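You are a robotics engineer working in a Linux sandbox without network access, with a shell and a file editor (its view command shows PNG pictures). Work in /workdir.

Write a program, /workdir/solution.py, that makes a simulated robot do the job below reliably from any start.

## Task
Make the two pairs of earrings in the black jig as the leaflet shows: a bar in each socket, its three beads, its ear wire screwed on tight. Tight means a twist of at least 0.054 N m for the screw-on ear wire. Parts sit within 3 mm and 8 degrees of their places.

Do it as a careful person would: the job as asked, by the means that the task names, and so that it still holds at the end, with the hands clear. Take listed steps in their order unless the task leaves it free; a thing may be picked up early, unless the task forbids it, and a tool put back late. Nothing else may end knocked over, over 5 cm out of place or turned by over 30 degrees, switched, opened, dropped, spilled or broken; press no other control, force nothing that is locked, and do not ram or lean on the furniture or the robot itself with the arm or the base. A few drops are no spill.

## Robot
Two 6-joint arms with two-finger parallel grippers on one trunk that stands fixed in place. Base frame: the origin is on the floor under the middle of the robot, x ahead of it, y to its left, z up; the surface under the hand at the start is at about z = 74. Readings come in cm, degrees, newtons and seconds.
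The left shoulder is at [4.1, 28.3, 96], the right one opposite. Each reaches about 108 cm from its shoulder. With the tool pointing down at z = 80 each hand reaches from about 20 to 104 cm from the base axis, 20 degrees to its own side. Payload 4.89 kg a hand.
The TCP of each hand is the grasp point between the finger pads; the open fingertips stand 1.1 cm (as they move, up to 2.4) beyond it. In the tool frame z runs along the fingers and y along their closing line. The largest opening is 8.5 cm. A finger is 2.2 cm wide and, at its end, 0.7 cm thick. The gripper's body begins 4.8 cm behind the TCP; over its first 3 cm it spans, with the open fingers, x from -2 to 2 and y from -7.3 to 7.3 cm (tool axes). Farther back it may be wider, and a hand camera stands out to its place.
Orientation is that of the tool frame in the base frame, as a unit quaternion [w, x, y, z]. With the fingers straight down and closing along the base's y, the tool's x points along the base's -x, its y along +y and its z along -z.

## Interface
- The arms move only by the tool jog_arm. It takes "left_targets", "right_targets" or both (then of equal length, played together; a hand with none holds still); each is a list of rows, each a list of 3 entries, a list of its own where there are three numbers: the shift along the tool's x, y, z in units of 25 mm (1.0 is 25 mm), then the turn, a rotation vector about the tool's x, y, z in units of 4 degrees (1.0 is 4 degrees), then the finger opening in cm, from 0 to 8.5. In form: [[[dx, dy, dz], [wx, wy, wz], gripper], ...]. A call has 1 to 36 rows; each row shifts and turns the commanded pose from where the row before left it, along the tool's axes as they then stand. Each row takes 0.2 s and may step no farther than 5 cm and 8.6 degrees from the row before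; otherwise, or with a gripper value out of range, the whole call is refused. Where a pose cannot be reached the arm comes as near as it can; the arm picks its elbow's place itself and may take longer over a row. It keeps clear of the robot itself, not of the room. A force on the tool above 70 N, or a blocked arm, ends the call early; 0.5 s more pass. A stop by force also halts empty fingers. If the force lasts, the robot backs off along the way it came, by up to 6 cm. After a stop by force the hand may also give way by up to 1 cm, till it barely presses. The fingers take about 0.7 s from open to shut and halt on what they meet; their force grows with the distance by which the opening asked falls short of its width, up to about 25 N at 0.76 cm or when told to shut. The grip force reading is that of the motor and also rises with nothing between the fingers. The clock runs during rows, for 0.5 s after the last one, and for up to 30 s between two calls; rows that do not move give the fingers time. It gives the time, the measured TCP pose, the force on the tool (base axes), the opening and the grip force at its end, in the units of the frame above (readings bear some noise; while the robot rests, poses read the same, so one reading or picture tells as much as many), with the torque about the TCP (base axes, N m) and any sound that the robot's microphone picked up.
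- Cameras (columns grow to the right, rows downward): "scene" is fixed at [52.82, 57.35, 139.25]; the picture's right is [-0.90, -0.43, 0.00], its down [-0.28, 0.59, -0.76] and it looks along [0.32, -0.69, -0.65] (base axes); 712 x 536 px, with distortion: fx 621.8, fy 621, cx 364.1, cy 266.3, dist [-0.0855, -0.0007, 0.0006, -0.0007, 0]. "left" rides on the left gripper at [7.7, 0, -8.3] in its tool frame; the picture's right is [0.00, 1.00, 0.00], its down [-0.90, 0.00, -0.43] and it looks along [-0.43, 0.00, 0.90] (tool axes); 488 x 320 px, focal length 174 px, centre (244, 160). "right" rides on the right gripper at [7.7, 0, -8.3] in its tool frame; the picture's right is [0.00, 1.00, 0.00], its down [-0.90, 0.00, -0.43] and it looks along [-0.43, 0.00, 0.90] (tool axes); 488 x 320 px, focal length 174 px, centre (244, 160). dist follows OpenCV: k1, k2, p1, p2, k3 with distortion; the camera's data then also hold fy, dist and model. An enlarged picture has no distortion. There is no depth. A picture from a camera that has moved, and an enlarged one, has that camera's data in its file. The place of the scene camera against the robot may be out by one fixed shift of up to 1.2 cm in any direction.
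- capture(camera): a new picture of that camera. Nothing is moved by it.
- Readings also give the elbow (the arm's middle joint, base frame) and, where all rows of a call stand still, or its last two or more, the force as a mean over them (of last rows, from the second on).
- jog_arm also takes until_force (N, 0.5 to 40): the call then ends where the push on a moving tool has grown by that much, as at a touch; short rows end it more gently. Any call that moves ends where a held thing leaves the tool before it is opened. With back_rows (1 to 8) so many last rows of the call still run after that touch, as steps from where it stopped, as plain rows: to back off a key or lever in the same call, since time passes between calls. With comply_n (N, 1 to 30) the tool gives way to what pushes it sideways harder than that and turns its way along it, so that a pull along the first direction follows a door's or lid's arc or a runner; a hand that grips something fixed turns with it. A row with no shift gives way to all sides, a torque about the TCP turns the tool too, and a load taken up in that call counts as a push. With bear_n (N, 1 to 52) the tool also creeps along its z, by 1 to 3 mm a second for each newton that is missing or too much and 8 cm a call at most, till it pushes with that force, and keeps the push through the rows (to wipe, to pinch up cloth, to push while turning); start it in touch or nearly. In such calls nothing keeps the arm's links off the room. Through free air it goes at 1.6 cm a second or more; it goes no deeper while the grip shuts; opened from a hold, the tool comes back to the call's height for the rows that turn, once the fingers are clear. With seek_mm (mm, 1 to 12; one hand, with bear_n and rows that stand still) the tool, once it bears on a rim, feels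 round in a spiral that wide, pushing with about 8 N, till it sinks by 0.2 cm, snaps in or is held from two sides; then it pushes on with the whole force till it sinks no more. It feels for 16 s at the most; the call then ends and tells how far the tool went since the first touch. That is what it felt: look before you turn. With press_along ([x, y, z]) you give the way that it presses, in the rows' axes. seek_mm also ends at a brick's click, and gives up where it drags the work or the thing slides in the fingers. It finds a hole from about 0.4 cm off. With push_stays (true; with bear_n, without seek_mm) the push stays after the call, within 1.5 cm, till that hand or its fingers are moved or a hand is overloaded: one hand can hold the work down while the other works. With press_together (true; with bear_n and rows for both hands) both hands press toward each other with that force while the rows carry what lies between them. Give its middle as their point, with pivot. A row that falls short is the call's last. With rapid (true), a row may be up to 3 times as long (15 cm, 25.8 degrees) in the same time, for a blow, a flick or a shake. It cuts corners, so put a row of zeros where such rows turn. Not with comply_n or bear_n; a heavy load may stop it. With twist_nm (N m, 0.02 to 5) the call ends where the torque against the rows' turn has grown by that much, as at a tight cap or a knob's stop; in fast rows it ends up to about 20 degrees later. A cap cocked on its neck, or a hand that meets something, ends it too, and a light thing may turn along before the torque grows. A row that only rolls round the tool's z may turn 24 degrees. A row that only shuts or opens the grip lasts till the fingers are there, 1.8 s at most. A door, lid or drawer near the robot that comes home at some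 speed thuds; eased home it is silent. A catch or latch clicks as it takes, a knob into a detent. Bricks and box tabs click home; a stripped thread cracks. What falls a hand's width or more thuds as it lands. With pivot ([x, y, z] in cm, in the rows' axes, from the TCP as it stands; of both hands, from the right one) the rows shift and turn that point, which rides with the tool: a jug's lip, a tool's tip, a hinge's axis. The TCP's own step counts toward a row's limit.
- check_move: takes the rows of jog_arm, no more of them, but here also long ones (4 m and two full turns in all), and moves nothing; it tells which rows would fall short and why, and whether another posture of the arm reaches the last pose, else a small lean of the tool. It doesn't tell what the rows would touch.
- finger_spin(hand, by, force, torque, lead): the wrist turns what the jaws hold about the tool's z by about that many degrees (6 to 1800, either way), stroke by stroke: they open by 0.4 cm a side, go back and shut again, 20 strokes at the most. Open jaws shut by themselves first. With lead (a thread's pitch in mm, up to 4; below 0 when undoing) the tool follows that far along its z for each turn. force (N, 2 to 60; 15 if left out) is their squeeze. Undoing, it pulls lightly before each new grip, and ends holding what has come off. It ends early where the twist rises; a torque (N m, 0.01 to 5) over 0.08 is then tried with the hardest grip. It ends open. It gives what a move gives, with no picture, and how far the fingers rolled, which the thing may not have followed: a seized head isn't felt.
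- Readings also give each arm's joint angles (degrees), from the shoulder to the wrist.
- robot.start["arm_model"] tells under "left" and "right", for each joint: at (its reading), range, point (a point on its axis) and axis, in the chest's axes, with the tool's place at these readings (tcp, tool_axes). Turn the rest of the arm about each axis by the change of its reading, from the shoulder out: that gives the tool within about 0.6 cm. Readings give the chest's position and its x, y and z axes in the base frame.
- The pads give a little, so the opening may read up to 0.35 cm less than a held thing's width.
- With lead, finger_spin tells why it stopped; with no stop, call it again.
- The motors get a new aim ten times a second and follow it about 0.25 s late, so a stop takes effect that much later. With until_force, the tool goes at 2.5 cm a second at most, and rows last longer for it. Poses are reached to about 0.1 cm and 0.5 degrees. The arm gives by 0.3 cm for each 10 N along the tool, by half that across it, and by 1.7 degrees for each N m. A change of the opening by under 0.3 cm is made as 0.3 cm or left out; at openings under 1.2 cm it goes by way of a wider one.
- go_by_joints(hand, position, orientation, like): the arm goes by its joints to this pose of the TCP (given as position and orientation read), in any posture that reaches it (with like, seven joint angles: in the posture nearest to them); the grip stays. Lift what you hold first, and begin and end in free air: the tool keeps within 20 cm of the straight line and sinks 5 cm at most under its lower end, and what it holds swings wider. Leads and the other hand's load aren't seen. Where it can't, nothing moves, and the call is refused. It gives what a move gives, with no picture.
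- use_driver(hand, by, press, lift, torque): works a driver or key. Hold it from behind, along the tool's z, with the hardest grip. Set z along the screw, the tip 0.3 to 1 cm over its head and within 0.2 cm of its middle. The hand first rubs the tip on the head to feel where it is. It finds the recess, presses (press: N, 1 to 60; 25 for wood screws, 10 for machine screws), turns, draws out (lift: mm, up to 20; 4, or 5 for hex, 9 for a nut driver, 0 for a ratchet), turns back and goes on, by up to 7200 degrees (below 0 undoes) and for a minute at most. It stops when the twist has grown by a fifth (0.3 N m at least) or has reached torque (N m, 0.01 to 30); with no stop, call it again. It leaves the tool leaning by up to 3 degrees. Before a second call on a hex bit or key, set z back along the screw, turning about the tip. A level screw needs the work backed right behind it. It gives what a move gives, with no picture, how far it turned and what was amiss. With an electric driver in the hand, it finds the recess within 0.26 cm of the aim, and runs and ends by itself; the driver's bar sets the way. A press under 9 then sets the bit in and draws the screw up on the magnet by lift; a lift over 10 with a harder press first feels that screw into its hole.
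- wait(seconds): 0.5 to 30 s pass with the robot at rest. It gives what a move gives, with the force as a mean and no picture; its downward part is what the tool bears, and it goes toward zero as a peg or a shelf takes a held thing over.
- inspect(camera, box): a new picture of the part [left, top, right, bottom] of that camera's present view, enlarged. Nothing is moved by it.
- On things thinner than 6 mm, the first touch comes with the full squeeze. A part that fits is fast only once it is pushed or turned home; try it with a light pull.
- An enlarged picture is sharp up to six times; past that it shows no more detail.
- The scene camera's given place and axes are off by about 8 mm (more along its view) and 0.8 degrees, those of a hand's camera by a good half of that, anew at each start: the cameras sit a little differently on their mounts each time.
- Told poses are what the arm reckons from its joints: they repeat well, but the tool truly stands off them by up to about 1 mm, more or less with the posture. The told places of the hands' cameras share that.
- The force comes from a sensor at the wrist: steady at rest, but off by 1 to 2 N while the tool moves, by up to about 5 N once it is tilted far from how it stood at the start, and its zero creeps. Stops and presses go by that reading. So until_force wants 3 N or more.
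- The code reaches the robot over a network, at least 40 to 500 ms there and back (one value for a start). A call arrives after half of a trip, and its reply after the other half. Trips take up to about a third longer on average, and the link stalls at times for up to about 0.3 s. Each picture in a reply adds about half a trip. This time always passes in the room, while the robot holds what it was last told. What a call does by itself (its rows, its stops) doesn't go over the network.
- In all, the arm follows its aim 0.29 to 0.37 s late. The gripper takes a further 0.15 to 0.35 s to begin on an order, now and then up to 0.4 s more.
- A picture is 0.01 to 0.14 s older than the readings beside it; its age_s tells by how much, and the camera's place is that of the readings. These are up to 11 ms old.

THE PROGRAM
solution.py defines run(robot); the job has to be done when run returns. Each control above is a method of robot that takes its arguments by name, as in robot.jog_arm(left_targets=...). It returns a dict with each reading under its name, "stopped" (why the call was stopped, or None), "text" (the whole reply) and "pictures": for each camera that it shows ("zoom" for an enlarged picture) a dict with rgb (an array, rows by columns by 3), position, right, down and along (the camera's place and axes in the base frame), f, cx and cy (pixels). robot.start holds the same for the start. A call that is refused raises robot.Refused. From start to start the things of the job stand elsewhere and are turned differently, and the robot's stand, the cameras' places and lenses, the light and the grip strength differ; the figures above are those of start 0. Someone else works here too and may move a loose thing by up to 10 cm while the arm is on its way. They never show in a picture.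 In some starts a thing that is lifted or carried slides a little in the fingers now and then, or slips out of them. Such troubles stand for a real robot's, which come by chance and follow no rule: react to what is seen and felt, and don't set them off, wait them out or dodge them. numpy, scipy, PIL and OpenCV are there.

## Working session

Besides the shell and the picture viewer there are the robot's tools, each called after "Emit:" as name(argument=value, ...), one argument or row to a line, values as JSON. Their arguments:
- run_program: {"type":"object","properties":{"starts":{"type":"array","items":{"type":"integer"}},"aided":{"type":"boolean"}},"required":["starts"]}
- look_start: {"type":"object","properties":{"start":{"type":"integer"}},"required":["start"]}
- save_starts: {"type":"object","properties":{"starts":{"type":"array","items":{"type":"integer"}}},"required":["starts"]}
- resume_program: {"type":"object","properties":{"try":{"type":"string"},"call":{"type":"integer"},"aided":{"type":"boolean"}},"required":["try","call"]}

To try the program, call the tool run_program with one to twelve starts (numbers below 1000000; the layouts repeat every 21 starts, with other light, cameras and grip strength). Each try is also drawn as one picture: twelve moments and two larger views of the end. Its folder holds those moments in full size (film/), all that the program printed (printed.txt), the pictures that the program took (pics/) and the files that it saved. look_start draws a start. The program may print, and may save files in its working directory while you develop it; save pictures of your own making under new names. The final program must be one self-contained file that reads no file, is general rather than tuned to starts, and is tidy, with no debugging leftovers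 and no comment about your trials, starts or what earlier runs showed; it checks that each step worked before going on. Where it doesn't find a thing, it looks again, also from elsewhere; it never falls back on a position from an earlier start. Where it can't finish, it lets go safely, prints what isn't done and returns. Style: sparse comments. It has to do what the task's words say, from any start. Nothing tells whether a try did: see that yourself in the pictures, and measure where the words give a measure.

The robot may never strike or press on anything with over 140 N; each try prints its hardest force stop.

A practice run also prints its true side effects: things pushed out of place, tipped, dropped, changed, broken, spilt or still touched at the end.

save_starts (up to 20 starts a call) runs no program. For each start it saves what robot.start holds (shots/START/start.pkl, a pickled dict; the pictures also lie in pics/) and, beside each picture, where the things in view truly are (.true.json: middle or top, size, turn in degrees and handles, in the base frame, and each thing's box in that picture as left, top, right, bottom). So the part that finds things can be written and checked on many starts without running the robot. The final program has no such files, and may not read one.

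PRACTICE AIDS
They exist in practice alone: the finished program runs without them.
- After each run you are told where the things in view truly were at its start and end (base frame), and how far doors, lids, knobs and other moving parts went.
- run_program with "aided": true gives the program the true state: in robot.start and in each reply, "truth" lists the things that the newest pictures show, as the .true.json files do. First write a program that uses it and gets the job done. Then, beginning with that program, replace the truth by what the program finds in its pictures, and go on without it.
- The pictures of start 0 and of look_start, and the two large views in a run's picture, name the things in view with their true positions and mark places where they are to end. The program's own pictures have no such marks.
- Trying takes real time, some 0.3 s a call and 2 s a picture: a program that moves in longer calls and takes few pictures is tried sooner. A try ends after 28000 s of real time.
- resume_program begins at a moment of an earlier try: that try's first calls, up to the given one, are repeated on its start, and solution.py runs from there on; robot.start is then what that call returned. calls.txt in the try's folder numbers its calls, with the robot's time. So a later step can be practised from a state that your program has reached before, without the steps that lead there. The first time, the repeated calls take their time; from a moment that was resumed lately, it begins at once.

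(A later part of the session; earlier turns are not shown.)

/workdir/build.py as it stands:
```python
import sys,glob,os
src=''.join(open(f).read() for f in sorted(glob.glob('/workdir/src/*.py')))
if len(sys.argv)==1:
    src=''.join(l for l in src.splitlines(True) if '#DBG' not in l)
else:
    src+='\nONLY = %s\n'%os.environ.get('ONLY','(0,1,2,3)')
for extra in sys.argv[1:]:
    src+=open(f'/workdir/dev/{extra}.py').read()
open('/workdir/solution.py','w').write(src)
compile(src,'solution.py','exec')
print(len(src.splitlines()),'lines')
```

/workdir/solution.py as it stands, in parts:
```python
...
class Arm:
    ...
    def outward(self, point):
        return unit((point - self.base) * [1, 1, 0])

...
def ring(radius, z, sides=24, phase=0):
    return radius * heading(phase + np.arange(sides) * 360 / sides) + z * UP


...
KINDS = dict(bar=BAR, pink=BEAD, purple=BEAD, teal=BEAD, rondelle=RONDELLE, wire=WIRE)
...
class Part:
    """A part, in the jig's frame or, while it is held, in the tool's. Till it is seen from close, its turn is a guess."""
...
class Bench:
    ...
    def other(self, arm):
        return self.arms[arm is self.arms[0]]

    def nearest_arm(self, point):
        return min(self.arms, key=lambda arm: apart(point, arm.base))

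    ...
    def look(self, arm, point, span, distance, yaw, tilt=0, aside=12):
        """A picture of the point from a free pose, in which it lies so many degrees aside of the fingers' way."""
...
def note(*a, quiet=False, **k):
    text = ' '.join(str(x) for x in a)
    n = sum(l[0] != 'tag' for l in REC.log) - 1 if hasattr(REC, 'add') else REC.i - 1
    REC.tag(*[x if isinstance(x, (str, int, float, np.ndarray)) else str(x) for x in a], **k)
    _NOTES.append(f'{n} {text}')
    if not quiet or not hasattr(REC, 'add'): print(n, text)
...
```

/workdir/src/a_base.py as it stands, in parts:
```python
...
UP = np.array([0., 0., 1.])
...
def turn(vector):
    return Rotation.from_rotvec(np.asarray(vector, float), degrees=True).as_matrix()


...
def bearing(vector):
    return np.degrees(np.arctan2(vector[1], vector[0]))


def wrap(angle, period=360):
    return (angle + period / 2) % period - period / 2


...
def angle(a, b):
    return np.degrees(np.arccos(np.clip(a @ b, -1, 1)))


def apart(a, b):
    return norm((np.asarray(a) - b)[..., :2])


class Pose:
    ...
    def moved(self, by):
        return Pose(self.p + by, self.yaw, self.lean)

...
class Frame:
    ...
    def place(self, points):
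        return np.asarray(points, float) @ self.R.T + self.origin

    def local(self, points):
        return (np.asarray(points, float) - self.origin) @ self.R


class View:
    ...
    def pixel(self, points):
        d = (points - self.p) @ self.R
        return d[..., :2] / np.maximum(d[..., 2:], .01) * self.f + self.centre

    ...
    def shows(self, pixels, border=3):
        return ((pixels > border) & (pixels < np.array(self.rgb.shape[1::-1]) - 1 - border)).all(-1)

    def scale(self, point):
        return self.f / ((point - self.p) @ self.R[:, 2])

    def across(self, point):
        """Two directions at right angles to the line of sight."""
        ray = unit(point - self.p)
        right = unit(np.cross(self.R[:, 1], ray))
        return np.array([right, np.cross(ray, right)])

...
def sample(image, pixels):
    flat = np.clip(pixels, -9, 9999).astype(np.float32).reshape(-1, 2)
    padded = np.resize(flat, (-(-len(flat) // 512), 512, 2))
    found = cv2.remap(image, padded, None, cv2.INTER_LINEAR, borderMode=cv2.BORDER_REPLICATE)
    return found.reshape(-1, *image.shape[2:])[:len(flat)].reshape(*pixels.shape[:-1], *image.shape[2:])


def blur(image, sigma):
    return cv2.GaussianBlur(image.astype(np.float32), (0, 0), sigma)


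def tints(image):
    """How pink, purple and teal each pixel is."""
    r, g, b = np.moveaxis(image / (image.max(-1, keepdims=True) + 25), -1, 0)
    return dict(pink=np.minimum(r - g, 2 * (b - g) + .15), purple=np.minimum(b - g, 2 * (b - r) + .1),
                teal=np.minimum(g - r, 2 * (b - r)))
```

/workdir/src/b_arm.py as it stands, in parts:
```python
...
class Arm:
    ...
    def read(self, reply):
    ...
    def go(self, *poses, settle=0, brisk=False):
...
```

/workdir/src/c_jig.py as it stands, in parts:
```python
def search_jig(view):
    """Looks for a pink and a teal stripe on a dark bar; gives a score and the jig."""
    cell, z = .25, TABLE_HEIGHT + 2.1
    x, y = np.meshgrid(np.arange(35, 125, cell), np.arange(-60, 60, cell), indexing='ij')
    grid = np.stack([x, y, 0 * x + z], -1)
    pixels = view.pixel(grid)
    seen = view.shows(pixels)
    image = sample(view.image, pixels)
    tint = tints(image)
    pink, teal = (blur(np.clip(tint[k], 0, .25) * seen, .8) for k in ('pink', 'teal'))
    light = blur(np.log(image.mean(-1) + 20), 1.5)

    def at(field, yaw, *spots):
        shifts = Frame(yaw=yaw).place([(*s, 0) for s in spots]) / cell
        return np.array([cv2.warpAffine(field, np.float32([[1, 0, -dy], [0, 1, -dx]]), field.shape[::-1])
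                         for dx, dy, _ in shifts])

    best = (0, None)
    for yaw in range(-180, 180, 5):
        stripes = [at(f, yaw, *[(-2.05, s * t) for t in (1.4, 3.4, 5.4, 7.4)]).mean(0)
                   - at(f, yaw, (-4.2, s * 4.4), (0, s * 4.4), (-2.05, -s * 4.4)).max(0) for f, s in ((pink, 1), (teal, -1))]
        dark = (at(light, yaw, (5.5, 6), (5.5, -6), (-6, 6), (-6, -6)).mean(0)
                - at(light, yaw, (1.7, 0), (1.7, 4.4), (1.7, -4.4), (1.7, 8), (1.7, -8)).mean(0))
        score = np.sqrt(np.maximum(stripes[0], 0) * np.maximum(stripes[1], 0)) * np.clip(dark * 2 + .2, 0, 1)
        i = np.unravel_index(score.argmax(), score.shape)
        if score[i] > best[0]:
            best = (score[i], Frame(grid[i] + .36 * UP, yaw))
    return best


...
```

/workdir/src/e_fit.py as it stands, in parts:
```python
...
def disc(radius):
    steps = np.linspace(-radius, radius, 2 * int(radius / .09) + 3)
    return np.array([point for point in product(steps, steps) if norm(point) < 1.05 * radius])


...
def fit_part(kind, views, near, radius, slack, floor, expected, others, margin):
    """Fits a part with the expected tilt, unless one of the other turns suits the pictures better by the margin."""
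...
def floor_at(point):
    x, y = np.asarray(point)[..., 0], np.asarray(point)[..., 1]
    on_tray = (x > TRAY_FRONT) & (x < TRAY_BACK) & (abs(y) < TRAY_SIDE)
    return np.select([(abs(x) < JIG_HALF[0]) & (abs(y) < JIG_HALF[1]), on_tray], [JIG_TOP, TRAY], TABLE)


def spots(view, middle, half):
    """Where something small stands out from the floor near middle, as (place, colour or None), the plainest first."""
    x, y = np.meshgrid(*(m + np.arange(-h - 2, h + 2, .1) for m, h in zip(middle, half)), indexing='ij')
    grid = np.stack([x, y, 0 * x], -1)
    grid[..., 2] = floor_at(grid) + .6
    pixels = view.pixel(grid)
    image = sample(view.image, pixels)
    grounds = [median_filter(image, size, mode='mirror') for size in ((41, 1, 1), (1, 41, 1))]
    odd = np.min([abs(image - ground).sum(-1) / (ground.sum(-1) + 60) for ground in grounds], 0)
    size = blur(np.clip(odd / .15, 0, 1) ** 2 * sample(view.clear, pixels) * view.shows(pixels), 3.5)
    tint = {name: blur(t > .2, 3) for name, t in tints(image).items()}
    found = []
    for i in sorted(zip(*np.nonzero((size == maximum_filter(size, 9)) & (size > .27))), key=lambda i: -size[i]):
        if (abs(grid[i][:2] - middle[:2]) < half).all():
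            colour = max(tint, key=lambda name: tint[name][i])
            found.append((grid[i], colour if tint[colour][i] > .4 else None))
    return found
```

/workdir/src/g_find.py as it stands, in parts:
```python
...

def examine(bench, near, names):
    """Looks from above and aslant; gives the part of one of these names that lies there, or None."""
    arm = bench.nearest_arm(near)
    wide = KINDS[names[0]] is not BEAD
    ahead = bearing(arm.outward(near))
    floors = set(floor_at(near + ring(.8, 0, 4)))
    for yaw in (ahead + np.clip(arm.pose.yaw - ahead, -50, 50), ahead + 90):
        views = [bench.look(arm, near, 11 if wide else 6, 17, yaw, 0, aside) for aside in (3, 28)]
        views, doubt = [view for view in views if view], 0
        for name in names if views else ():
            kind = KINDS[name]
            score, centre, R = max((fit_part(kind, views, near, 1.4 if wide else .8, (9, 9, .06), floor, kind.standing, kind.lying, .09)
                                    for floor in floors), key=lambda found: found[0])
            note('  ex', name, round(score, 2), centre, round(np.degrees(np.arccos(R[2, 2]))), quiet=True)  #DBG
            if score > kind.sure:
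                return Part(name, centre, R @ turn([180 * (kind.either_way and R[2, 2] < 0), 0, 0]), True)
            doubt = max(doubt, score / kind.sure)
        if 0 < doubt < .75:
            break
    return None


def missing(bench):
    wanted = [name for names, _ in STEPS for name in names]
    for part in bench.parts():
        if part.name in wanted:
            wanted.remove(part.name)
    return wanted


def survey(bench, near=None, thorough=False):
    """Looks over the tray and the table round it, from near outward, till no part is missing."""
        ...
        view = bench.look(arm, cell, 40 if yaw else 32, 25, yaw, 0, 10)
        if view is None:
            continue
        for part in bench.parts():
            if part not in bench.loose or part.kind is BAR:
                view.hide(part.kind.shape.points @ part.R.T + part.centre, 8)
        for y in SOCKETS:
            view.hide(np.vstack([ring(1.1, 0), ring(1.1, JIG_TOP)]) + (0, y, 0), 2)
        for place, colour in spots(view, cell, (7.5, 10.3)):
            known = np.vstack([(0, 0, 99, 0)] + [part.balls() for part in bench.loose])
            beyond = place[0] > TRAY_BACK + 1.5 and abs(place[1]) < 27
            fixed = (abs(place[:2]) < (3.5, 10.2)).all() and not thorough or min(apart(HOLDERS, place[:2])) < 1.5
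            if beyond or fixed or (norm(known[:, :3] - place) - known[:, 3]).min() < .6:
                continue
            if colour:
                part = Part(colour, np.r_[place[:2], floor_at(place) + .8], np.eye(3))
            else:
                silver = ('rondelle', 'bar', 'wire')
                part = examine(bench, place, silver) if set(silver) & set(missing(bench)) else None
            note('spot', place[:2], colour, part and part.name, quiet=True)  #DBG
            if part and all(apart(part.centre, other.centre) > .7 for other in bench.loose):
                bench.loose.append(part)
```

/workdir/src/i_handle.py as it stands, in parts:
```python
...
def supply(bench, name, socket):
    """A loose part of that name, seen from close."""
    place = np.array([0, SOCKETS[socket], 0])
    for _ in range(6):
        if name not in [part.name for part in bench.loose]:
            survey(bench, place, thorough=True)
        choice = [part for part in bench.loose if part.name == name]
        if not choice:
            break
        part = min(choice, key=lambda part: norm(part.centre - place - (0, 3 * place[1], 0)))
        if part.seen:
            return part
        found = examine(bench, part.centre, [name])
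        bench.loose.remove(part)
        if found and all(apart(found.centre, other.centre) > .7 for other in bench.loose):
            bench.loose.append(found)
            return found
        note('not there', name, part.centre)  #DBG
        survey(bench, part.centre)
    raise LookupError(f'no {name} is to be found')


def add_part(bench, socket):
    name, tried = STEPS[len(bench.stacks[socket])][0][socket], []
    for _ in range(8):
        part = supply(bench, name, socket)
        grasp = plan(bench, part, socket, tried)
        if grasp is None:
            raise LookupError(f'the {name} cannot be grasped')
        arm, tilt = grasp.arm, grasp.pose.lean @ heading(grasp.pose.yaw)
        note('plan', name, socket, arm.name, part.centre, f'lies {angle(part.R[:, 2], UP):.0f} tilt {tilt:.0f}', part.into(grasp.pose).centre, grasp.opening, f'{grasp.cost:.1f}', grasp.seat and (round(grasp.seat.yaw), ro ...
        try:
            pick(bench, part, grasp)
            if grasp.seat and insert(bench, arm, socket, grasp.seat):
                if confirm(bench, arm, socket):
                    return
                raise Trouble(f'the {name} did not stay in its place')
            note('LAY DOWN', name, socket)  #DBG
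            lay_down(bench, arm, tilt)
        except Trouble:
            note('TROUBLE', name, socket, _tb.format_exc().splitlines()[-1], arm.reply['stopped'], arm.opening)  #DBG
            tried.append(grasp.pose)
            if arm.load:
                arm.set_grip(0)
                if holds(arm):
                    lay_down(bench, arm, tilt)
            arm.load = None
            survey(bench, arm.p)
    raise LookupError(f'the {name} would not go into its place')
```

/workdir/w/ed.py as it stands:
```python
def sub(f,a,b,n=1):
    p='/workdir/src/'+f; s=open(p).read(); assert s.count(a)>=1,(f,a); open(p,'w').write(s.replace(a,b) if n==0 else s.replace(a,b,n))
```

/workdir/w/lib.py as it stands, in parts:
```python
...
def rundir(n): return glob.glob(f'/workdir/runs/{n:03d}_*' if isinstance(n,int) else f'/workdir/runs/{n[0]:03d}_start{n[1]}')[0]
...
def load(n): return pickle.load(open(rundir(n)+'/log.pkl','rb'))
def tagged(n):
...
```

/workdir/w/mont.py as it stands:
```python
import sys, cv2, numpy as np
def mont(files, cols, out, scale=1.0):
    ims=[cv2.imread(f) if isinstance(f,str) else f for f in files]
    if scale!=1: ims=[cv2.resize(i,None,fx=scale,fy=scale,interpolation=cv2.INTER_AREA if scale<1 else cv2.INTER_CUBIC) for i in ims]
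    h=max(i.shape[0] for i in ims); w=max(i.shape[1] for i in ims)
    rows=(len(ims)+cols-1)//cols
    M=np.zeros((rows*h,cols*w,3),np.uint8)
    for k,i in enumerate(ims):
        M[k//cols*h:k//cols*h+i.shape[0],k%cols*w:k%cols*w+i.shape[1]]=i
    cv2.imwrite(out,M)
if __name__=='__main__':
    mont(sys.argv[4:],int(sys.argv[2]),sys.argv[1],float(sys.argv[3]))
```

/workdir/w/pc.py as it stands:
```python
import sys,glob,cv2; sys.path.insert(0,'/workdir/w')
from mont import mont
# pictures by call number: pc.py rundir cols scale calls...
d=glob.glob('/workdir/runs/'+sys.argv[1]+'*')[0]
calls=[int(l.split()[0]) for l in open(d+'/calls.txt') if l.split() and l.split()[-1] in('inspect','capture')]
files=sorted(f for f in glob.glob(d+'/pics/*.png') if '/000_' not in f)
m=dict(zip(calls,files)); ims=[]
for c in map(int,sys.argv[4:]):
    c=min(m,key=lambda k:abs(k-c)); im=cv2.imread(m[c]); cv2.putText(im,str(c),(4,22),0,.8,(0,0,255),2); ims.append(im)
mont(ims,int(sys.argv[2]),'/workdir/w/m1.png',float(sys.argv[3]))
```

Emit:
run_program(
  starts=[4,0],
  aided=true,
)

```text
start 4: the program ran to its end; ended at 140 s after 115 calls; force stops 0; side effects: ew pin1 is still touched; picture: runs/027_start4/film.png
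truly, at the start (base frame, cm): earring bar middle [89.7, 18.3, 77.6], turned -90.0 degrees; chunky pink bicone middle [65.3, -8.7, 74.8], turned -74.0 degrees; silver rondelle middle [81.0, 23.7, 75.2], turned 5.0 degrees; chunky pink bicone middle [72.2, 33.1, 74.8], turned -78.0 degrees; earring bar middle [89.7, 22.9, 77.6], turned -90.0 degrees; chunky pink bicone middle [69.2, 16.6, 75.6], turned 45.0 degrees; silver rondelle middle [70.6, 10.6, 75.2], turned -38.0 degrees; chunky pink bicone middle [71.1, 2.5, 75.6], turned 180.0 degrees; earring bar middle [89.7, -8.7, 77.6], turned -90.0 degrees; chunky purple bicone middle [74.0, -10.0, 75.6], turned 77.0 degrees; silver rondelle middle [76.9, -6.1, 75.2], turned 76.0 degrees; chunky teal bicone middle [65.4, -17.8, 74.8], turned -166.0 degrees; earring bar middle [89.7, -13.3, 77.6], turned -90.0 degrees; chunky purple bicone middle [82.3, -18.8, 75.6], turned -117.0 degrees; silver rondelle middle [70.4, -6.2, 75.2], turned 102.0 degrees; chunky teal bicone middle [85.5, -20.2, 75.6], turned -78.0 degrees
truly, at the end (base frame, cm): earring bar middle [84.1, 7.0, 80.2], turned -92.0 degrees; chunky pink bicone middle [65.3, -8.7, 74.8], turned -74.0 degrees; chunky pink bicone middle [72.2, 33.1, 74.8], turned -78.0 degrees; earring bar middle [89.7, 22.9, 77.6], turned -90.0 degrees; chunky pink bicone middle [69.2, 16.6, 75.6], turned 46.0 degrees; silver rondelle middle [70.6, 10.6, 75.2], turned -38.0 degrees; chunky pink bicone middle [71.1, 2.5, 75.6], turned 180.0 degrees; earring bar middle [89.7, -8.7, 77.6], turned -90.0 degrees; chunky purple bicone middle [74.0, -10.0, 75.6], turned 77.0 degrees; silver rondelle middle [76.9, -6.1, 75.2], turned 77.0 degrees; chunky teal bicone middle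 [65.4, -17.8, 74.8], turned -166.0 degrees; earring bar middle [89.7, -13.3, 77.6], turned -90.0 degrees; chunky purple bicone middle [82.3, -18.8, 75.6], turned -117.0 degrees; silver rondelle middle [70.4, -6.2, 75.2], turned 102.0 degrees; chunky teal bicone middle [85.5, -20.2, 75.6], turned -78.0 degrees; screw-on ear wire middle [73.2, 7.0, 75.3], turned -137.0 degrees
17 cal left [84.12  4.86 76.44] -0.05 [ 0.47 -0.18  0.63  0.07  0.12  0.92] 0.99
34 cal right [84.24  4.74 76.44] 0.2 [ 0.22  0.23 -0.32 -0.14 -0.2   0.33] 0.98
101 survey missing [] t 119.6
Traceback (most recent call last):
  File "solution.py", line 1354, in run
    _run(REC)
    ~~~~^^^^^
  File "solution.py", line 1310, in run
    (add_wire if STEPS[step][0][socket] == 'wire' else add_part)(bench, socket)
    ~~~~~~~~~~~~~~~~~~~~~~~~~~~~~~~~~~~~~~~~~~~~~~~~~~~~~~~~~~~~^^^^^^^^^^^^^^^
  File "solution.py", line 1142, in add_part
    if grasp.seat and insert(bench, arm, socket, grasp.seat):
                      ~~~~~~^^^^^^^^^^^^^^^^^^^^^^^^^^^^^^^^
  File "solution.py", line 1084, in insert
    arm.go(*[start.moved(.6 * UP)] * (angle(start.R[:, 2], arm.R[:, 2]) > 4), start, settle=1)
            ~~~~~~~~~~~~~~~~~~~~~~~^~~~~~~~~~~~~~~~~~~~~~~~~~~~~~~~~~~~~~~~~
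TypeError: can't multiply sequence by non-int of type 'numpy.bool'

calls 116 real 161 cpu 29

start 0: the program ran to its end; ended at 131 s after 104 calls; force stops 0; side effects: ew pin1 is still touched; picture: runs/027_start0/film.png
truly, at the start (base frame, cm): earring bar middle [89.7, 13.3, 77.6], turned -90.0 degrees; chunky pink bicone middle [71.5, -14.4, 75.6], turned -132.0 degrees; silver rondelle middle [68.8, 4.6, 75.2], turned 131.0 degrees; chunky pink bicone middle [67.9, 8.2, 75.6], turned -91.0 degrees; earring bar middle [89.7, 17.9, 77.6], turned -90.0 degrees; chunky pink bicone middle [71.1, 22.3, 75.6], turned -90.0 degrees; silver rondelle middle [71.1, -9.6, 75.2], turned -53.0 degrees; chunky pink bicone middle [77.5, 25.6, 75.6], turned 67.0 degrees; earring bar middle [89.7, -13.7, 77.6], turned -90.0 degrees; chunky purple bicone middle [76.1, -18.1, 75.6], turned -170.0 degrees; silver rondelle middle [68.5, -3.5, 75.2], turned -107.0 degrees; chunky teal bicone middle [78.8, -18.6, 75.6], turned -8.0 degrees; earring bar middle [89.7, -18.3, 77.6], turned -90.0 degrees; chunky purple bicone middle [74.8, -24.0, 75.6], turned 104.0 degrees; silver rondelle middle [77.0, -11.0, 75.2], turned 98.0 degrees; chunky teal bicone middle [78.5, -25.9, 75.6], turned 82.0 degrees
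truly, at the end (base frame, cm): earring bar middle [84.2, 1.9, 80.2], turned -90.0 degrees; chunky pink bicone middle [71.5, -14.4, 75.6], turned -132.0 degrees; silver rondelle middle [68.8, 4.6, 75.2], turned 131.0 degrees; chunky pink bicone middle [67.9, 8.2, 75.6], turned -90.0 degrees; earring bar middle [89.7, 17.9, 77.6], turned -90.0 degrees; chunky pink bicone middle [71.1, 22.3, 75.6], turned -90.0 degrees; chunky pink bicone middle [77.5, 25.6, 75.6], turned 67.0 degrees; chunky purple bicone middle [76.1, -18.1, 75.6], turned -170.0 degrees; silver rondelle middle [68.5, -3.5, 75.2], turned -106.0 degrees; chunky teal bicone middle [78.8, -18.6, 75.6], turned -8.0 degrees; chunky purple bicone middle [74.8, -24.0, 75.6], turned 104.0 degrees; chunky teal bicone middle [78.5, -25.9, 75.6], turned 82.0 degrees; screw-on ear wire middle [72.9, -18.8, 75.3], turned 133.0 degrees; screw-on ear wire middle [83.8, 22.0, 75.3], turned 15.0 degrees; screw-on ear wire middle [70.2, -6.5, 75.3], turned -180.0 degrees; screw-on ear wire middle [84.7, -18.0, 76.3], turned -90.0 degrees
17 cal left [84.07 -0.18 76.44] -0.07 [ 0.27  0.14  0.07  0.02 -0.06 -0.36] 0.99
34 cal right [84.22 -0.22 76.5 ] -0.33 [-0.05 -0.19  0.36 -0.04 -0.28 -1.15] 0.99
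91 survey missing ['purple'] t 114.2
Traceback (most recent call last):
  File "solution.py", line 1354, in run
    _run(REC)
    ~~~~^^^^^
  File "solution.py", line 1310, in run
    (add_wire if STEPS[step][0][socket] == 'wire' else add_part)(bench, socket)
    ~~~~~~~~~~~~~~~~~~~~~~~~~~~~~~~~~~~~~~~~~~~~~~~~~~~~~~~~~~~~^^^^^^^^^^^^^^^
  File "solution.py", line 1142, in add_part
    if grasp.seat and insert(bench, arm, socket, grasp.seat):
                      ~~~~~~^^^^^^^^^^^^^^^^^^^^^^^^^^^^^^^^
  File "solution.py", line 1084, in insert
    arm.go(*[start.moved(.6 * UP)] * (angle(start.R[:, 2], arm.R[:, 2]) > 4), start, settle=1)
            ~~~~~~~~~~~~~~~~~~~~~~~^~~~~~~~~~~~~~~~~~~~~~~~~~~~~~~~~~~~~~~~~
TypeError: can't multiply sequence by non-int of type 'numpy.bool'

calls 105 real 149 cpu 25
```

```bash
cd /workdir && python3 - <<'E'
exec(open('/workdir/w/ed.py').read())
sub('i_handle.py',"""        arm.go(*[start.moved(.6 * UP)] * (angle(start.R[:, 2], arm.R[:, 2]) > 4), start, settle=1)
""","""        if angle(start.R[:, 2], arm.R[:, 2]) > 4:
            arm.go(start.moved(.6 * UP))
        arm.go(start, settle=1)
""")
E
ONLY='(1,)' python3 build.py wrap; grep -v "  ex" runs/027_start0/notes.txt; sed -n 35,60p runs/027_start0/calls.txt | tr '\n' ';'
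```

```text
1362 lines
17 cal left [84.07 -0.18 76.44] -0.07 [ 0.27  0.14  0.07  0.02 -0.06 -0.36] 0.99
34 cal right [84.22 -0.22 76.5 ] -0.33 [-0.05 -0.19  0.36 -0.04 -0.28 -1.15] 0.99
40 spot [  0.8 -18.6] None wire
42 spot [ -5.2 -18.4] teal teal
42 spot [ -7.9 -17.9] pink pink
42 spot [ -9.2 -23.8] purple purple
42 spot [ -5.6 -25.7] teal teal
46 spot [-12.2 -19.4] None wire
50 spot [-12.6 -14.4] pink pink
54 spot [-13.3  -9.6] None rondelle
58 spot [-15.8  -3.5] None rondelle
62 spot [-14.4  -7.7] None wire
68 spot [ -7.4 -10.7] None rondelle
81 spot [-15.6   4.8] None rondelle
81 spot [-15.9   8.2] pink pink
83 spot [-13.1  22.4] pink pink
85 spot [-7.  25.5] pink pink
89 spot [-0.6 23.8] None wire
91 survey missing ['purple'] t 114.2
95 plan bar 1 left [ 5.47 13.47 -1.1 ] lies 0 tilt 0 [-0.   -0.    4.78] 1.5 1.0 (-15, 0) t 117.9
97   re bar 0.79 [ 0.01  0.03 -0.  ] 0
100 grip bar left 0.2 [ 0.   -0.04 -0.  ]
103   re bar 0.8 [ 0.01 -0.04  0.  ] 4
103 held 0.8 [-0.02 -0.04 -0.  ] [ 3.53 -0.88]
104   socket 0.61 [-0.03  0.   -0.  ]
35 46.9 s jog_arm;36 47.1 s inspect;37 48.9 s jog_arm;38 49.0 s inspect;39 50.9 s jog_arm;40 51.1 s inspect;41 56.0 s jog_arm;42 56.1 s inspect;43 57.8 s jog_arm;44 58.0 s inspect;45 59.5 s jog_arm;46 59.6 s inspect;47 64.3 s jog_arm;48 64.5 s inspect;49 66.5 s jog_arm;50 66.7 s inspect;51 68.3 s jog_arm;52 68.5 s inspect;53 70.0 s jog_arm;54 70.2 s inspect;55 72.0 s jog_arm;56 72.1 s inspect;57 73.6 s jog_arm;58 73.8 s inspect;59 75.6 s jog_arm;60 75.8 s inspect;
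```

```bash
cd /workdir && cat > w/t_col.py <<'E'
exec(open('/workdir/w/lib.py').read())
import colorsys
def hue(rgb):
    h=cv2.cvtColor(np.float32(rgb).reshape(1,-1,3)/255,cv2.COLOR_RGB2HSV)[0]; return h
def stats(v,c):
    u=v.pixel(c+disc(.62)@v.across(c)); px=sample(v.image,u)
    h=hue(px); w=h[:,1]*h[:,2]
    m=px.mean(0); hm=hue(m)[0]
    return hm, np.percentile(h[:,0],[10,50,90])
for n in [24,(25,11),(25,12),(25,13),(27,0),(27,4)]:
    T=tagged(n); truth=None
    st=json.load(open('/workdir/shots/%s/pics/000_scene.true.json'%rundir(n).split('start')[1]))['things']
    res={}
    for t,k,v in T:
        for th in st:
            if 'bicone' not in th['name']: continue
            c=v.frame.local(th['centre'])
            if v.shows(v.pixel(c),25) and v.scale(c)>6 and sample(v.clear,v.pixel(c+disc(.8)@v.across(c))).all():
                hm,pc=stats(v,c); res.setdefault((th['name'].split()[1],v.cam),[]).append([*hm,*pc])
    for k,r in sorted(res.items()):
        r=np.array(r); print(n,k,len(r),'hue %.0f..%.0f sat %.2f..%.2f'%(r[:,0].min(),r[:,0].max(),r[:,1].min(),r[:,1].max()))
E
python3 w/t_col.py; python3 w/pc.py 027_start0 2 1.4 42 38
```

```text
24 ('pink', 'left') 7 hue 335..338 sat 0.58..0.62
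24 ('pink', 'right') 6 hue 336..337 sat 0.57..0.65
24 ('purple', 'right') 2 hue 267..268 sat 0.47..0.47
24 ('teal', 'left') 2 hue 171..171 sat 0.47..0.49
24 ('teal', 'right') 1 hue 165..165 sat 0.42..0.42
(25, 11) ('pink', 'left') 12 hue 337..339 sat 0.56..0.64
(25, 11) ('pink', 'right') 1 hue 337..337 sat 0.59..0.59
(25, 11) ('purple', 'left') 1 hue 272..272 sat 0.46..0.46
(25, 11) ('purple', 'right') 3 hue 270..276 sat 0.43..0.46
(25, 11) ('teal', 'left') 1 hue 164..164 sat 0.43..0.43
(25, 11) ('teal', 'right') 7 hue 165..170 sat 0.42..0.49
(25, 12) ('pink', 'left') 1 hue 337..337 sat 0.61..0.61
(25, 12) ('pink', 'right') 13 hue 337..343 sat 0.56..0.65
(25, 12) ('purple', 'right') 8 hue 268..280 sat 0.36..0.49
(25, 12) ('teal', 'right') 7 hue 157..168 sat 0.32..0.52
(25, 13) ('pink', 'left') 12 hue 334..338 sat 0.55..0.64
(25, 13) ('pink', 'right') 1 hue 340..340 sat 0.56..0.56
(25, 13) ('purple', 'right') 7 hue 271..272 sat 0.47..0.54
(25, 13) ('teal', 'left') 5 hue 166..171 sat 0.43..0.63
(25, 13) ('teal', 'right') 1 hue 164..164 sat 0.46..0.46
(27, 0) ('pink', 'left') 7 hue 336..339 sat 0.51..0.61
(27, 0) ('pink', 'right') 6 hue 340..344 sat 0.58..0.65
(27, 0) ('purple', 'right') 4 hue 277..283 sat 0.34..0.43
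(27, 0) ('teal', 'right') 3 hue 159..163 sat 0.39..0.44
(27, 4) ('pink', 'left') 5 hue 337..341 sat 0.58..0.62
(27, 4) ('pink', 'right') 3 hue 333..335 sat 0.58..0.60
(27, 4) ('purple', 'right') 6 hue 266..270 sat 0.46..0.52
(27, 4) ('teal', 'right') 4 hue 163..170 sat 0.23..0.46
```

View /workdir/w/m1.png

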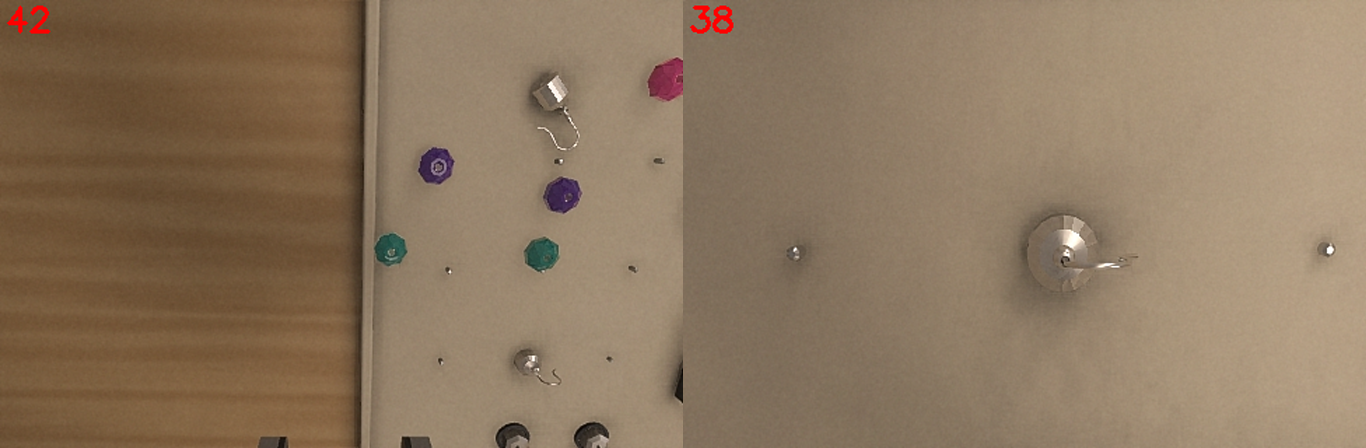

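```bash
cd /workdir && python3 - <<'E'
exec(open('/workdir/w/ed.py').read())
sub('a_base.py',"TIGHT = ","HUES = dict(pink=338, purple=273, teal=166)\nSILVER = ('rondelle', 'bar', 'wire')\nTIGHT = ")
s=open('/workdir/src/a_base.py').read()
a=s.index('def tints('); s=s[:a].rstrip()+'\n'
open('/workdir/src/a_base.py','w').write(s)
sub('c_jig.py',"""    tint = tints(image)
    pink, teal = (blur(np.clip(tint[k], 0, .25) * seen, .8) for k in ('pink', 'teal'))
""","""    r, g, b = np.moveaxis(image / (image.max(-1, keepdims=True) + 25), -1, 0)
    pink, teal = (blur(np.clip(tint, 0, .25) * seen, .8)
                  for tint in (np.minimum(r - g, 2 * (b - g) + .15), np.minimum(g - r, 2 * (b - r))))
""")
s=open('/workdir/src/e_fit.py').read()
a=s.index("    tint = {name:")
s=s[:a]+'''    peaks = (size == maximum_filter(size, 9)) & (size > .27) & (abs(grid[..., :2] - middle[:2]) < half).all(-1)
    return grid[peaks][np.argsort(-size[peaks])]


def colour_at(view, point):
    """The colour of the bead at the point; None if there is no bead."""
    mean = sample(view.image, view.pixel(point + disc(.45) @ view.across(point))).mean(0)
    hue, saturation, _ = cv2.cvtColor(mean[None, None], cv2.COLOR_RGB2HSV)[0, 0]
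    return next((name for name in HUES if abs(wrap(hue - HUES[name])) < 30 and saturation > .24), None)
'''
s=s.replace('as (place, colour or None), the plainest first','the plainest first')
open('/workdir/src/e_fit.py','w').write(s)
sub('g_find.py',"for place, colour in spots(","for place in spots(")
sub('g_find.py',"""            if colour:
                part = Part(colour, np.r_[place[:2], floor_at(place) + .8], np.eye(3))
            else:
                silver = ('rondelle', 'bar', 'wire')
                part = examine(bench, place, silver) if set(silver) & set(missing(bench)) else None
""","""            colour = colour_at(view, place)
            if colour:
                part = Part(colour, place + .2 * UP, np.eye(3))
            else:
                part = examine(bench, place) if thorough or set(SILVER) & set(missing(bench)) else None
""")
s=open('/workdir/src/g_find.py').read()
a=s.index('def examine('); b=s.index('def missing(')
s=s[:a]+'''def examine(bench, near, guess=None):
    """Looks from above and aslant; gives the part that lies there, or None."""
    arm = bench.nearest_arm(near)
    ahead = bearing(arm.outward(near))
    floors = set(floor_at(near + ring(.8, 0, 4)))
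    for yaw in (ahead + np.clip(arm.pose.yaw - ahead, -50, 50), ahead + 90):
        views = [bench.look(arm, near, 6 if guess in HUES else 11, 17, yaw, 0, aside) for aside in (3, 28)]
        views, doubt = [view for view in views if view], 0
        if not views:
            continue
        colour = colour_at(views[0], near)
        for name in [colour] if colour else sorted(SILVER, key=lambda name: name != guess):
            kind = KINDS[name]
            score, centre, R = max((fit_part(kind, views, near, .8 if colour else 1.4, (9, 9, .06), floor, kind.standing, kind.lying, .09)
                                    for floor in floors), key=lambda found: found[0])
            note('  ex', name, round(score, 2), centre, round(angle(R[:, 2], UP)), quiet=True)  #DBG
            if score > kind.sure:
                return Part(name, centre, R @ turn([180 * (kind.either_way and R[2, 2] < 0), 0, 0]), True)
            doubt = max(doubt, score / kind.sure)
        if doubt < .75:
            break
    return None


'''+s[b:]
open('/workdir/src/g_find.py','w').write(s)
sub('i_handle.py',"""        found = examine(bench, part.centre, [name])
        bench.loose.remove(part)
        if found and all(apart(found.centre, other.centre) > .7 for other in bench.loose):
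            bench.loose.append(found)
            return found
        note('not there', name, part.centre)  #DBG
        survey(bench, part.centre)
""","""        found = examine(bench, part.centre, name)
        bench.loose.remove(part)
        if found:
            bench.loose = [other for other in bench.loose if apart(found.centre, other.centre) > .7] + [found]
        if not found or found.name != name:
            note('not there', name, part.centre)  #DBG
            survey(bench, part.centre)
""")
sub('i_handle.py',"    for _ in range(6):\n        if name not","    for _ in range(8):\n        if name not")
E
ONLY='(1,)' python3 build.py wrap; python3 -m pyflakes solution.py 2>&1 | head -5
```

```text
1362 lines
python3.13: No module named pyflakes
```

Emit:
run_program(
  starts=[4,0],
  aided=true,
)

```text
start 4: the program ran to its end; ended at 982 s after 495 calls; force stops 0; side effects: none; picture: runs/028_start4/film.png
truly, at the start (base frame, cm): earring bar middle [89.7, 18.3, 77.6], turned -90.0 degrees; chunky pink bicone middle [65.3, -8.7, 74.8], turned -74.0 degrees; silver rondelle middle [81.0, 23.7, 75.2], turned 5.0 degrees; chunky pink bicone middle [72.2, 33.1, 74.8], turned -78.0 degrees; earring bar middle [89.7, 22.9, 77.6], turned -90.0 degrees; chunky pink bicone middle [69.2, 16.6, 75.6], turned 45.0 degrees; silver rondelle middle [70.6, 10.6, 75.2], turned -38.0 degrees; chunky pink bicone middle [71.1, 2.5, 75.6], turned 180.0 degrees; earring bar middle [89.7, -8.7, 77.6], turned -90.0 degrees; chunky purple bicone middle [74.0, -10.0, 75.6], turned 77.0 degrees; silver rondelle middle [76.9, -6.1, 75.2], turned 76.0 degrees; chunky teal bicone middle [65.4, -17.8, 74.8], turned -166.0 degrees; earring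 bar middle [89.7, -13.3, 77.6], turned -90.0 degrees; chunky purple bicone middle [82.3, -18.8, 75.6], turned -117.0 degrees; silver rondelle middle [70.4, -6.2, 75.2], turned 102.0 degrees; chunky teal bicone middle [85.5, -20.2, 75.6], turned -78.0 degrees
truly, at the end (base frame, cm): earring bar middle [84.6, 8.3, 78.7], turned -94.0 degrees; chunky pink bicone middle [65.3, -8.7, 74.8], turned -74.0 degrees; silver rondelle middle [84.5, 8.4, 78.9], turned -36.0 degrees; chunky pink bicone middle [72.2, 33.1, 74.8], turned -78.0 degrees; earring bar middle [89.7, 22.8, 77.6], turned -90.0 degrees; chunky pink bicone middle [84.5, 7.7, 77.9], turned 71.0 degrees; silver rondelle middle [70.6, 10.6, 75.2], turned -38.0 degrees; chunky pink bicone middle [84.6, 9.0, 80.0], turned -171.0 degrees; earring bar middle [89.6, -8.8, 77.6], turned -90.0 degrees; chunky purple bicone middle [73.9, -10.0, 75.6], turned 77.0 degrees; silver rondelle middle [76.8, -6.1, 75.2], turned 76.0 degrees; chunky teal bicone middle [65.4, -17.8, 74.8], turned -166.0 degrees; earring bar middle [89.6, -13.4, 77.6], turned -90.0 degrees; chunky purple bicone middle [82.2, -18.8, 75.6], turned -117.0 degrees; silver rondelle middle [70.3, -6.2, 75.2], turned 102.0 degrees; chunky teal bicone middle [89.8, -16.3, 75.6], turned -82.0 degrees
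17 cal left [84.12  4.85 76.46] -0.17 [ 0.7  -0.18  0.74  0.06  0.22  0.93] 0.99
34 cal right [84.23  4.74 76.45] -0.09 [ 0.2  -0.   -0.12 -0.07 -0.2   0.32] 0.99
105 survey missing ['teal', 'wire'] t 123.4
139 push pink False -0.11 [ 0.06 -0.01] [-0.5  0.4  7.5]
155 push rondelle False -0.21 [0.06 0.05] [0.5 1.1 6.8]
175 push pink False -0.17 [ 0.03 -0.02] [0.4 0.9 5.3]
255 hook -91 -> -91
259 TROUBLE tighten 1 1233, in screw
    raise Trouble('the ear wire does not get tight')
<run_path>.Trouble: the ear wire does not get tight

320 hook -44 -> -43
324 TROUBLE tighten 1 1233, in screw
    raise Trouble('the ear wire does not get tight')
<run_path>.Trouble: the ear wire does not get tight

337 hook -43 -> 137
341 TROUBLE tighten 1 e 1224, in screw
    raise Trouble('the fingers are not on the cap')
<run_path>.Trouble: the fingers are not on the cap

361 LAY DOWN wire 1
380 LAY DOWN wire 1
398 LAY DOWN wire 1
416 LAY DOWN wire 1
434 LAY DOWN wire 1
453 LAY DOWN wire 1
471 LAY DOWN wire 1
489 LAY DOWN wire 1
494 Traceback (most recent call last):
  File "solution.py", line 1312, in run
    (add_wire if STEPS[step][0][socket] == 'wire' else add_part)(bench, socket)
    ~~~~~~~~~~~~~~~~~~~~~~~~~~~~~~~~~~~~~~~~~~~~~~~~~~~~~~~~~~~~^^^^^^^^^^^^^^^
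  File "solution.py", line 1277, in add_wire
    add_part(bench, socket)
    ~~~~~~~~^^^^^^^^^^^^^^^
  File "solution.py", line 1159, in add_part
    raise LookupError(f'the {name} would not go into its place')
LookupError: the wire would not go into its place

Stopped because the wire would not go into its place. Not done: wire (step 5, socket 2)
calls 496 real 2048 cpu 51

start 0: the program ran to its end; ended at 669 s after 351 calls; force stops 0; side effects: none; picture: runs/028_start0/film.png
truly, at the start (base frame, cm): earring bar middle [89.7, 13.3, 77.6], turned -90.0 degrees; chunky pink bicone middle [71.5, -14.4, 75.6], turned -132.0 degrees; silver rondelle middle [68.8, 4.6, 75.2], turned 131.0 degrees; chunky pink bicone middle [67.9, 8.2, 75.6], turned -91.0 degrees; earring bar middle [89.7, 17.9, 77.6], turned -90.0 degrees; chunky pink bicone middle [71.1, 22.3, 75.6], turned -90.0 degrees; silver rondelle middle [71.1, -9.6, 75.2], turned -53.0 degrees; chunky pink bicone middle [77.5, 25.6, 75.6], turned 67.0 degrees; earring bar middle [89.7, -13.7, 77.6], turned -90.0 degrees; chunky purple bicone middle [76.1, -18.1, 75.6], turned -170.0 degrees; silver rondelle middle [68.5, -3.5, 75.2], turned -107.0 degrees; chunky teal bicone middle [78.8, -18.6, 75.6], turned -8.0 degrees; earring bar middle [89.7, -18.3, 77.6], turned -90.0 degrees; chunky purple bicone middle [74.8, -24.0, 75.6], turned 104.0 degrees; silver rondelle middle [77.0, -11.0, 75.2], turned 98.0 degrees; chunky teal bicone middle [78.5, -25.9, 75.6], turned 82.0 degrees
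truly, at the end (base frame, cm): earring bar middle [84.2, 1.9, 78.8], turned -30.0 degrees; chunky pink bicone middle [71.5, -14.4, 75.6], turned -132.0 degrees; silver rondelle middle [84.1, 1.9, 79.1], turned -173.0 degrees; chunky pink bicone middle [84.1, 1.9, 77.9], turned 53.0 degrees; earring bar middle [89.7, 17.9, 77.6], turned -90.0 degrees; chunky pink bicone middle [71.1, 22.3, 75.6], turned -90.0 degrees; silver rondelle middle [71.1, -9.6, 75.2], turned -53.0 degrees; chunky pink bicone middle [84.1, 1.9, 80.3], turned 119.0 degrees; earring bar middle [89.7, -13.7, 77.6], turned -90.0 degrees; chunky purple bicone middle [76.1, -18.1, 75.6], turned -170.0 degrees; silver rondelle middle [68.5, -3.5, 75.2], turned -106.0 degrees; chunky teal bicone middle [78.8, -18.6, 75.6], turned -8.0 degrees; earring bar middle [89.7, -18.3, 77.6], turned -90.0 degrees; chunky purple bicone middle [74.8, -24.0, 75.6], turned 104.0 degrees; silver rondelle middle [77.0, -11.0, 75.2], turned 98.0 degrees; chunky teal bicone middle [78.5, -25.9, 75.6], turned 82.0 degrees
17 cal left [84.09 -0.19 76.49] 0.07 [ 0.29  0.17 -0.04  0.01 -0.02 -0.39] 0.99
34 cal right [84.22 -0.2  76.44] -0.02 [-0.21  0.14  0.16 -0.12 -0.38 -1.11] 1.0
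89 survey missing [] t 110.8
123 push pink False -0.12 [-0.03  0.08] [ 0.7 -0.8  7.2]
140 push rondelle False -0.2 [ 0.08 -0.09] [0.4 0.3 7.5]
161 push pink False -0.31 [ 0.01 -0.09] [ 0.8 -0.9  4.4]
171 TROUBLE pink 1 <run_path>.Trouble: the pink did not stay in its place None 2.79
192 push pink False -0.1 [ 0.11 -0.07] [0.7 0.6 6.5]
196 plan wire 1 left [-0.34 23.34 -1.05] lies 94 tilt 0 [-0.5  -0.    1.93] 2.5 1.5 None t 272.3
204 LAY DOWN wire 1
263 hook -63 -> 117
267 TROUBLE tighten 1 e 1224, in screw
    raise Trouble('the fingers are not on the cap')
<run_path>.Trouble: the fingers are not on the cap

330 hook -37 -> -37
334 TROUBLE tighten 1 1233, in screw
    raise Trouble('the ear wire does not get tight')
<run_path>.Trouble: the ear wire does not get tight

341 TROUBLE tighten 1 n.py", line 694, in travel
    raise Trouble('the hand has no clear way')
<run_path>.Trouble: the hand has no clear way

348 TROUBLE tighten 1 n.py", line 694, in travel
    raise Trouble('the hand has no clear way')
<run_path>.Trouble: the hand has no clear way

349 Traceback (most recent call last):
  File "solution.py", line 1312, in run
    (add_wire if STEPS[step][0][socket] == 'wire' else add_part)(bench, socket)
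    ~~~~~~~~~~~~~~~~~~~~~~~~~~~~~~~~~~~~~~~~~~~~~~~~~~~~~~~~~~~~^^^^^^^^^^^^^^^
  File "solution.py", line 1283, in add_wire
    raise LookupError('the ear wire could not be tightened')
LookupError: the ear wire could not be tightened

Stopped because the ear wire could not be tightened. Not done: wire (step 5, socket 2)
calls 352 real 1294 cpu 40
```

```bash
cd /workdir; awk '$1>=105 && $1<=345' runs/028_start4/notes.txt | grep -v "^[0-9]*   ex" | cut -c1-170 | awk '/twist/{c++; if(c%4!=1 && c<52) next} {print}'
```

```text
105 spot [ 0.1 25.3] None bar
105 survey missing ['teal', 'wire'] t 123.4
109 plan bar 1 left [ 5.48 13.51 -1.16] lies 0 tilt 0 [-0.   -0.01  4.78] 1.5 1.0 (-15, 0) t 128.3
111   re bar 0.83 [-0.02 -0.01 -0.  ] 0
114 grip bar left 0.2 [ 0.01 -0.07  0.05]
117   re bar 0.85 [0.05 0.01 0.01] 4
117 held 0.85 [-0.05  0.02 -0.01] [3.54 0.85]
118   socket 0.55 [-0.01 -0.   -0.  ]
120   push True -0.01 [ 0.8 -0.2  0.9]
120   push True -0.01 [ 0.8 -0.2  0.9]
120 push bar True -0.01 [-0. -0.] [ 0.8 -0.2  0.9]
123   re bar 0.74 [-0.03 -0.01 -0.  ] 0
127 plan pink 1 left [-15.02  11.76  -0.9 ] lies 0 tilt 0 [ 0.8  -0.    1.78] 2.8 1.3 (-1, 0) t 151.9
129   re pink 0.85 [-0.01 -0.01 -0.  ] 0
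132 grip pink left 1.5 [-0.04 -0.02 -0.07]
135   re pink 0.83 [0.06 0.06 0.01] 0
135 held 0.83 [-0.06  0.06 -0.01] [ 0.01 -0.01]
136   re bar 0.71 [-0.02  0.02 -0.  ] 0
138   push False 3.7 [0.2 0.1 0.6]
139   push False -0.11 [-0.5  0.4  7.5]
139 push pink False -0.11 [ 0.06 -0.01] [-0.5  0.4  7.5]
140   re pink 0.71 [ 0.   -0.02  0.  ] 0
140 held 0.71 [-0.   -0.02 -0.  ] [ 0.04 -0.01]
143   re pink 0.67 [ 0.04 -0.01  0.01] 0
143 plan rondelle 1 left [-3.24 18.9  -1.3 ] lies 0 tilt 0 [0.   0.   2.18] 2.5 1.2 (-15, 0) t 176.6
145   re rondelle 0.82 [ 0.01 -0.02  0.  ] 0
148 grip rondelle left 1.19 [ 0.02 -0.01  0.04]
151   re rondelle 0.9 [ 0.01  0.08 -0.  ] 0
151 held 0.9 [0.01 0.08 0.  ] [-0.03  0.01]
152   re pink 0.68 [ 0.03 -0.01  0.  ] 0
154   push False 2.09 [-0.1  0.4  0.8]
155   push False -0.21 [0.5 1.1 6.8]
155 push rondelle False -0.21 [0.06 0.05] [0.5 1.1 6.8]
156   re rondelle 0.7 [ 0.01 -0.04  0.  ] 0
156 held 0.7 [-0.02 -0.04 -0.  ] [-0.03  0.01]
159   re rondelle 0.78 [-0.06 -0.02 -0.01] 0
163 plan pink 1 left [-13.07  -2.33  -0.9 ] lies 0 tilt 0 [0.   0.   1.78] 2.8 0.7 (-8, 0) t 203.0
165   re pink 0.83 [-0.02 -0.02 -0.  ] 0
168 grip pink left 1.5 [ 0.03 -0.07  0.06]
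171   re pink 0.75 [0.16 0.07 0.03] 0
171 held 0.75 [-0.15  0.09 -0.03] [-0.02  0.02]
172   re rondelle 0.84 [-0.06  0.   -0.01] 0
174   push False 1.29 [ 0.5 -0.1  0.7]
175   push False -0.17 [0.4 0.9 5.3]
175 push pink False -0.17 [ 0.03 -0.02] [0.4 0.9 5.3]
176   re pink 0.68 [ 0.01 -0.05  0.  ] 0
176 held 0.68 [-0.02 -0.05 -0.  ] [-0.06  0.01]
179   re pink 0.76 [-0.07 -0.06 -0.01] 0
179 plan wire 1 left [-10.53   1.18  -1.14] lies 89 tilt -36 [-0.8  -0.    2.06] 2.5 4.4 (-14, 53) t 225.4
181   re wire 0.91 [-0.05  0.03  0.  ] 0
184 grip wire left 1.16 [0.02 0.01 0.03]
187   re wire 0.9 [ 0.03  0.1  -0.06] 3
187 held 0.9 [0.04 0.1  0.04] [ 1.42 -1.36]
188   re pink 0.7 [-0.02 -0.05 -0.01] 0
190   push True 0.11 [0.6 0.3 1.6]
190   push True 0.11 [0.6 0.3 1.6]
190 push wire True 0.11 [0.06 0.04] [0.6 0.3 1.6]
193   re wire 0.81 [ 0.11 -0.06  0.08] 0
196   re pink 0.73 [-0.   -0.08  0.01] 0
199 brace right 1.5 [-2.2 -1.   0.4]
201   re wire 0.76 [-0.06  0.01 -0.  ] 0
204   twist 1 180 0.0 1.19 [ 1.11 -2.5   0.2 ]
212   twist 5 180 -0.014 1.16 [ 0.31 -1.9   0.7 ]
220   twist 9 180 -0.006 1.19 [ 1.21 -1.7   0.5 ]
228   twist 13 180 -0.088 1.16 [ 1.51 -3.8  -0.4 ]
236   twist 17 180 -0.438 1.33 [-3.89 -3.41  0.3 ]
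244   twist 21 180 -0.428 1.33 [-4.99 -3.12  1.3 ]
252   twist 25 180 -0.439 1.33 [-3.19 -3.81  0.7 ]
255 hook -91 -> -91
259 TROUBLE tighten 1 1233, in screw
260   re wire 0.8 [ 0.1  -0.07 -0.01] 0
262   re pink 0.74 [-0.   -0.09 -0.04] 0
264 brace right 1.53 [-2.  -0.7  0.3]
266   re wire 0.67 [ 0.13 -0.27 -0.03] 0
273   twist 3 180 -0.213 1.19 [-0.7 -1.   0.4]
281   twist 7 180 -0.197 1.19 [-0.79 -1.9   0.2 ]
289   twist 11 180 -0.195 1.19 [ 0.01 -2.3   0.  ]
297   twist 15 180 -0.175 1.19 [-0.3 -0.4  0.5]
305   twist 19 180 -0.193 1.19 [ 0.2 -0.6  0.8]
313   twist 23 180 -0.173 1.19 [0.3 0.2 0.2]
319   twist 26 180 -0.193 1.19 [-0.1 -0.5  0.8]
320 hook -44 -> -43
324 TROUBLE tighten 1 1233, in screw
325   re wire 0.65 [ 0.25 -0.16 -0.03] 0
328   re wire 0.87 [ 0.06 -0.1   0.01] 0
330   re pink 0.73 [-0.   -0.19 -0.02] 0
332 brace right 1.5 [-2.3 -0.7  0.4]
334   re wire 0.74 [ 0.24 -0.19 -0.04] 0
337   twist 1 180 -0.03 0.07 [  6.93 -11.08   2.2 ]
337 hook -43 -> 137
341 TROUBLE tighten 1 e 1224, in screw
342   re wire 0.17 [-0.09 -0.26  0.01] 0
345   re wire 0.17 [ 0.25 -0.11  0.04] 0
```

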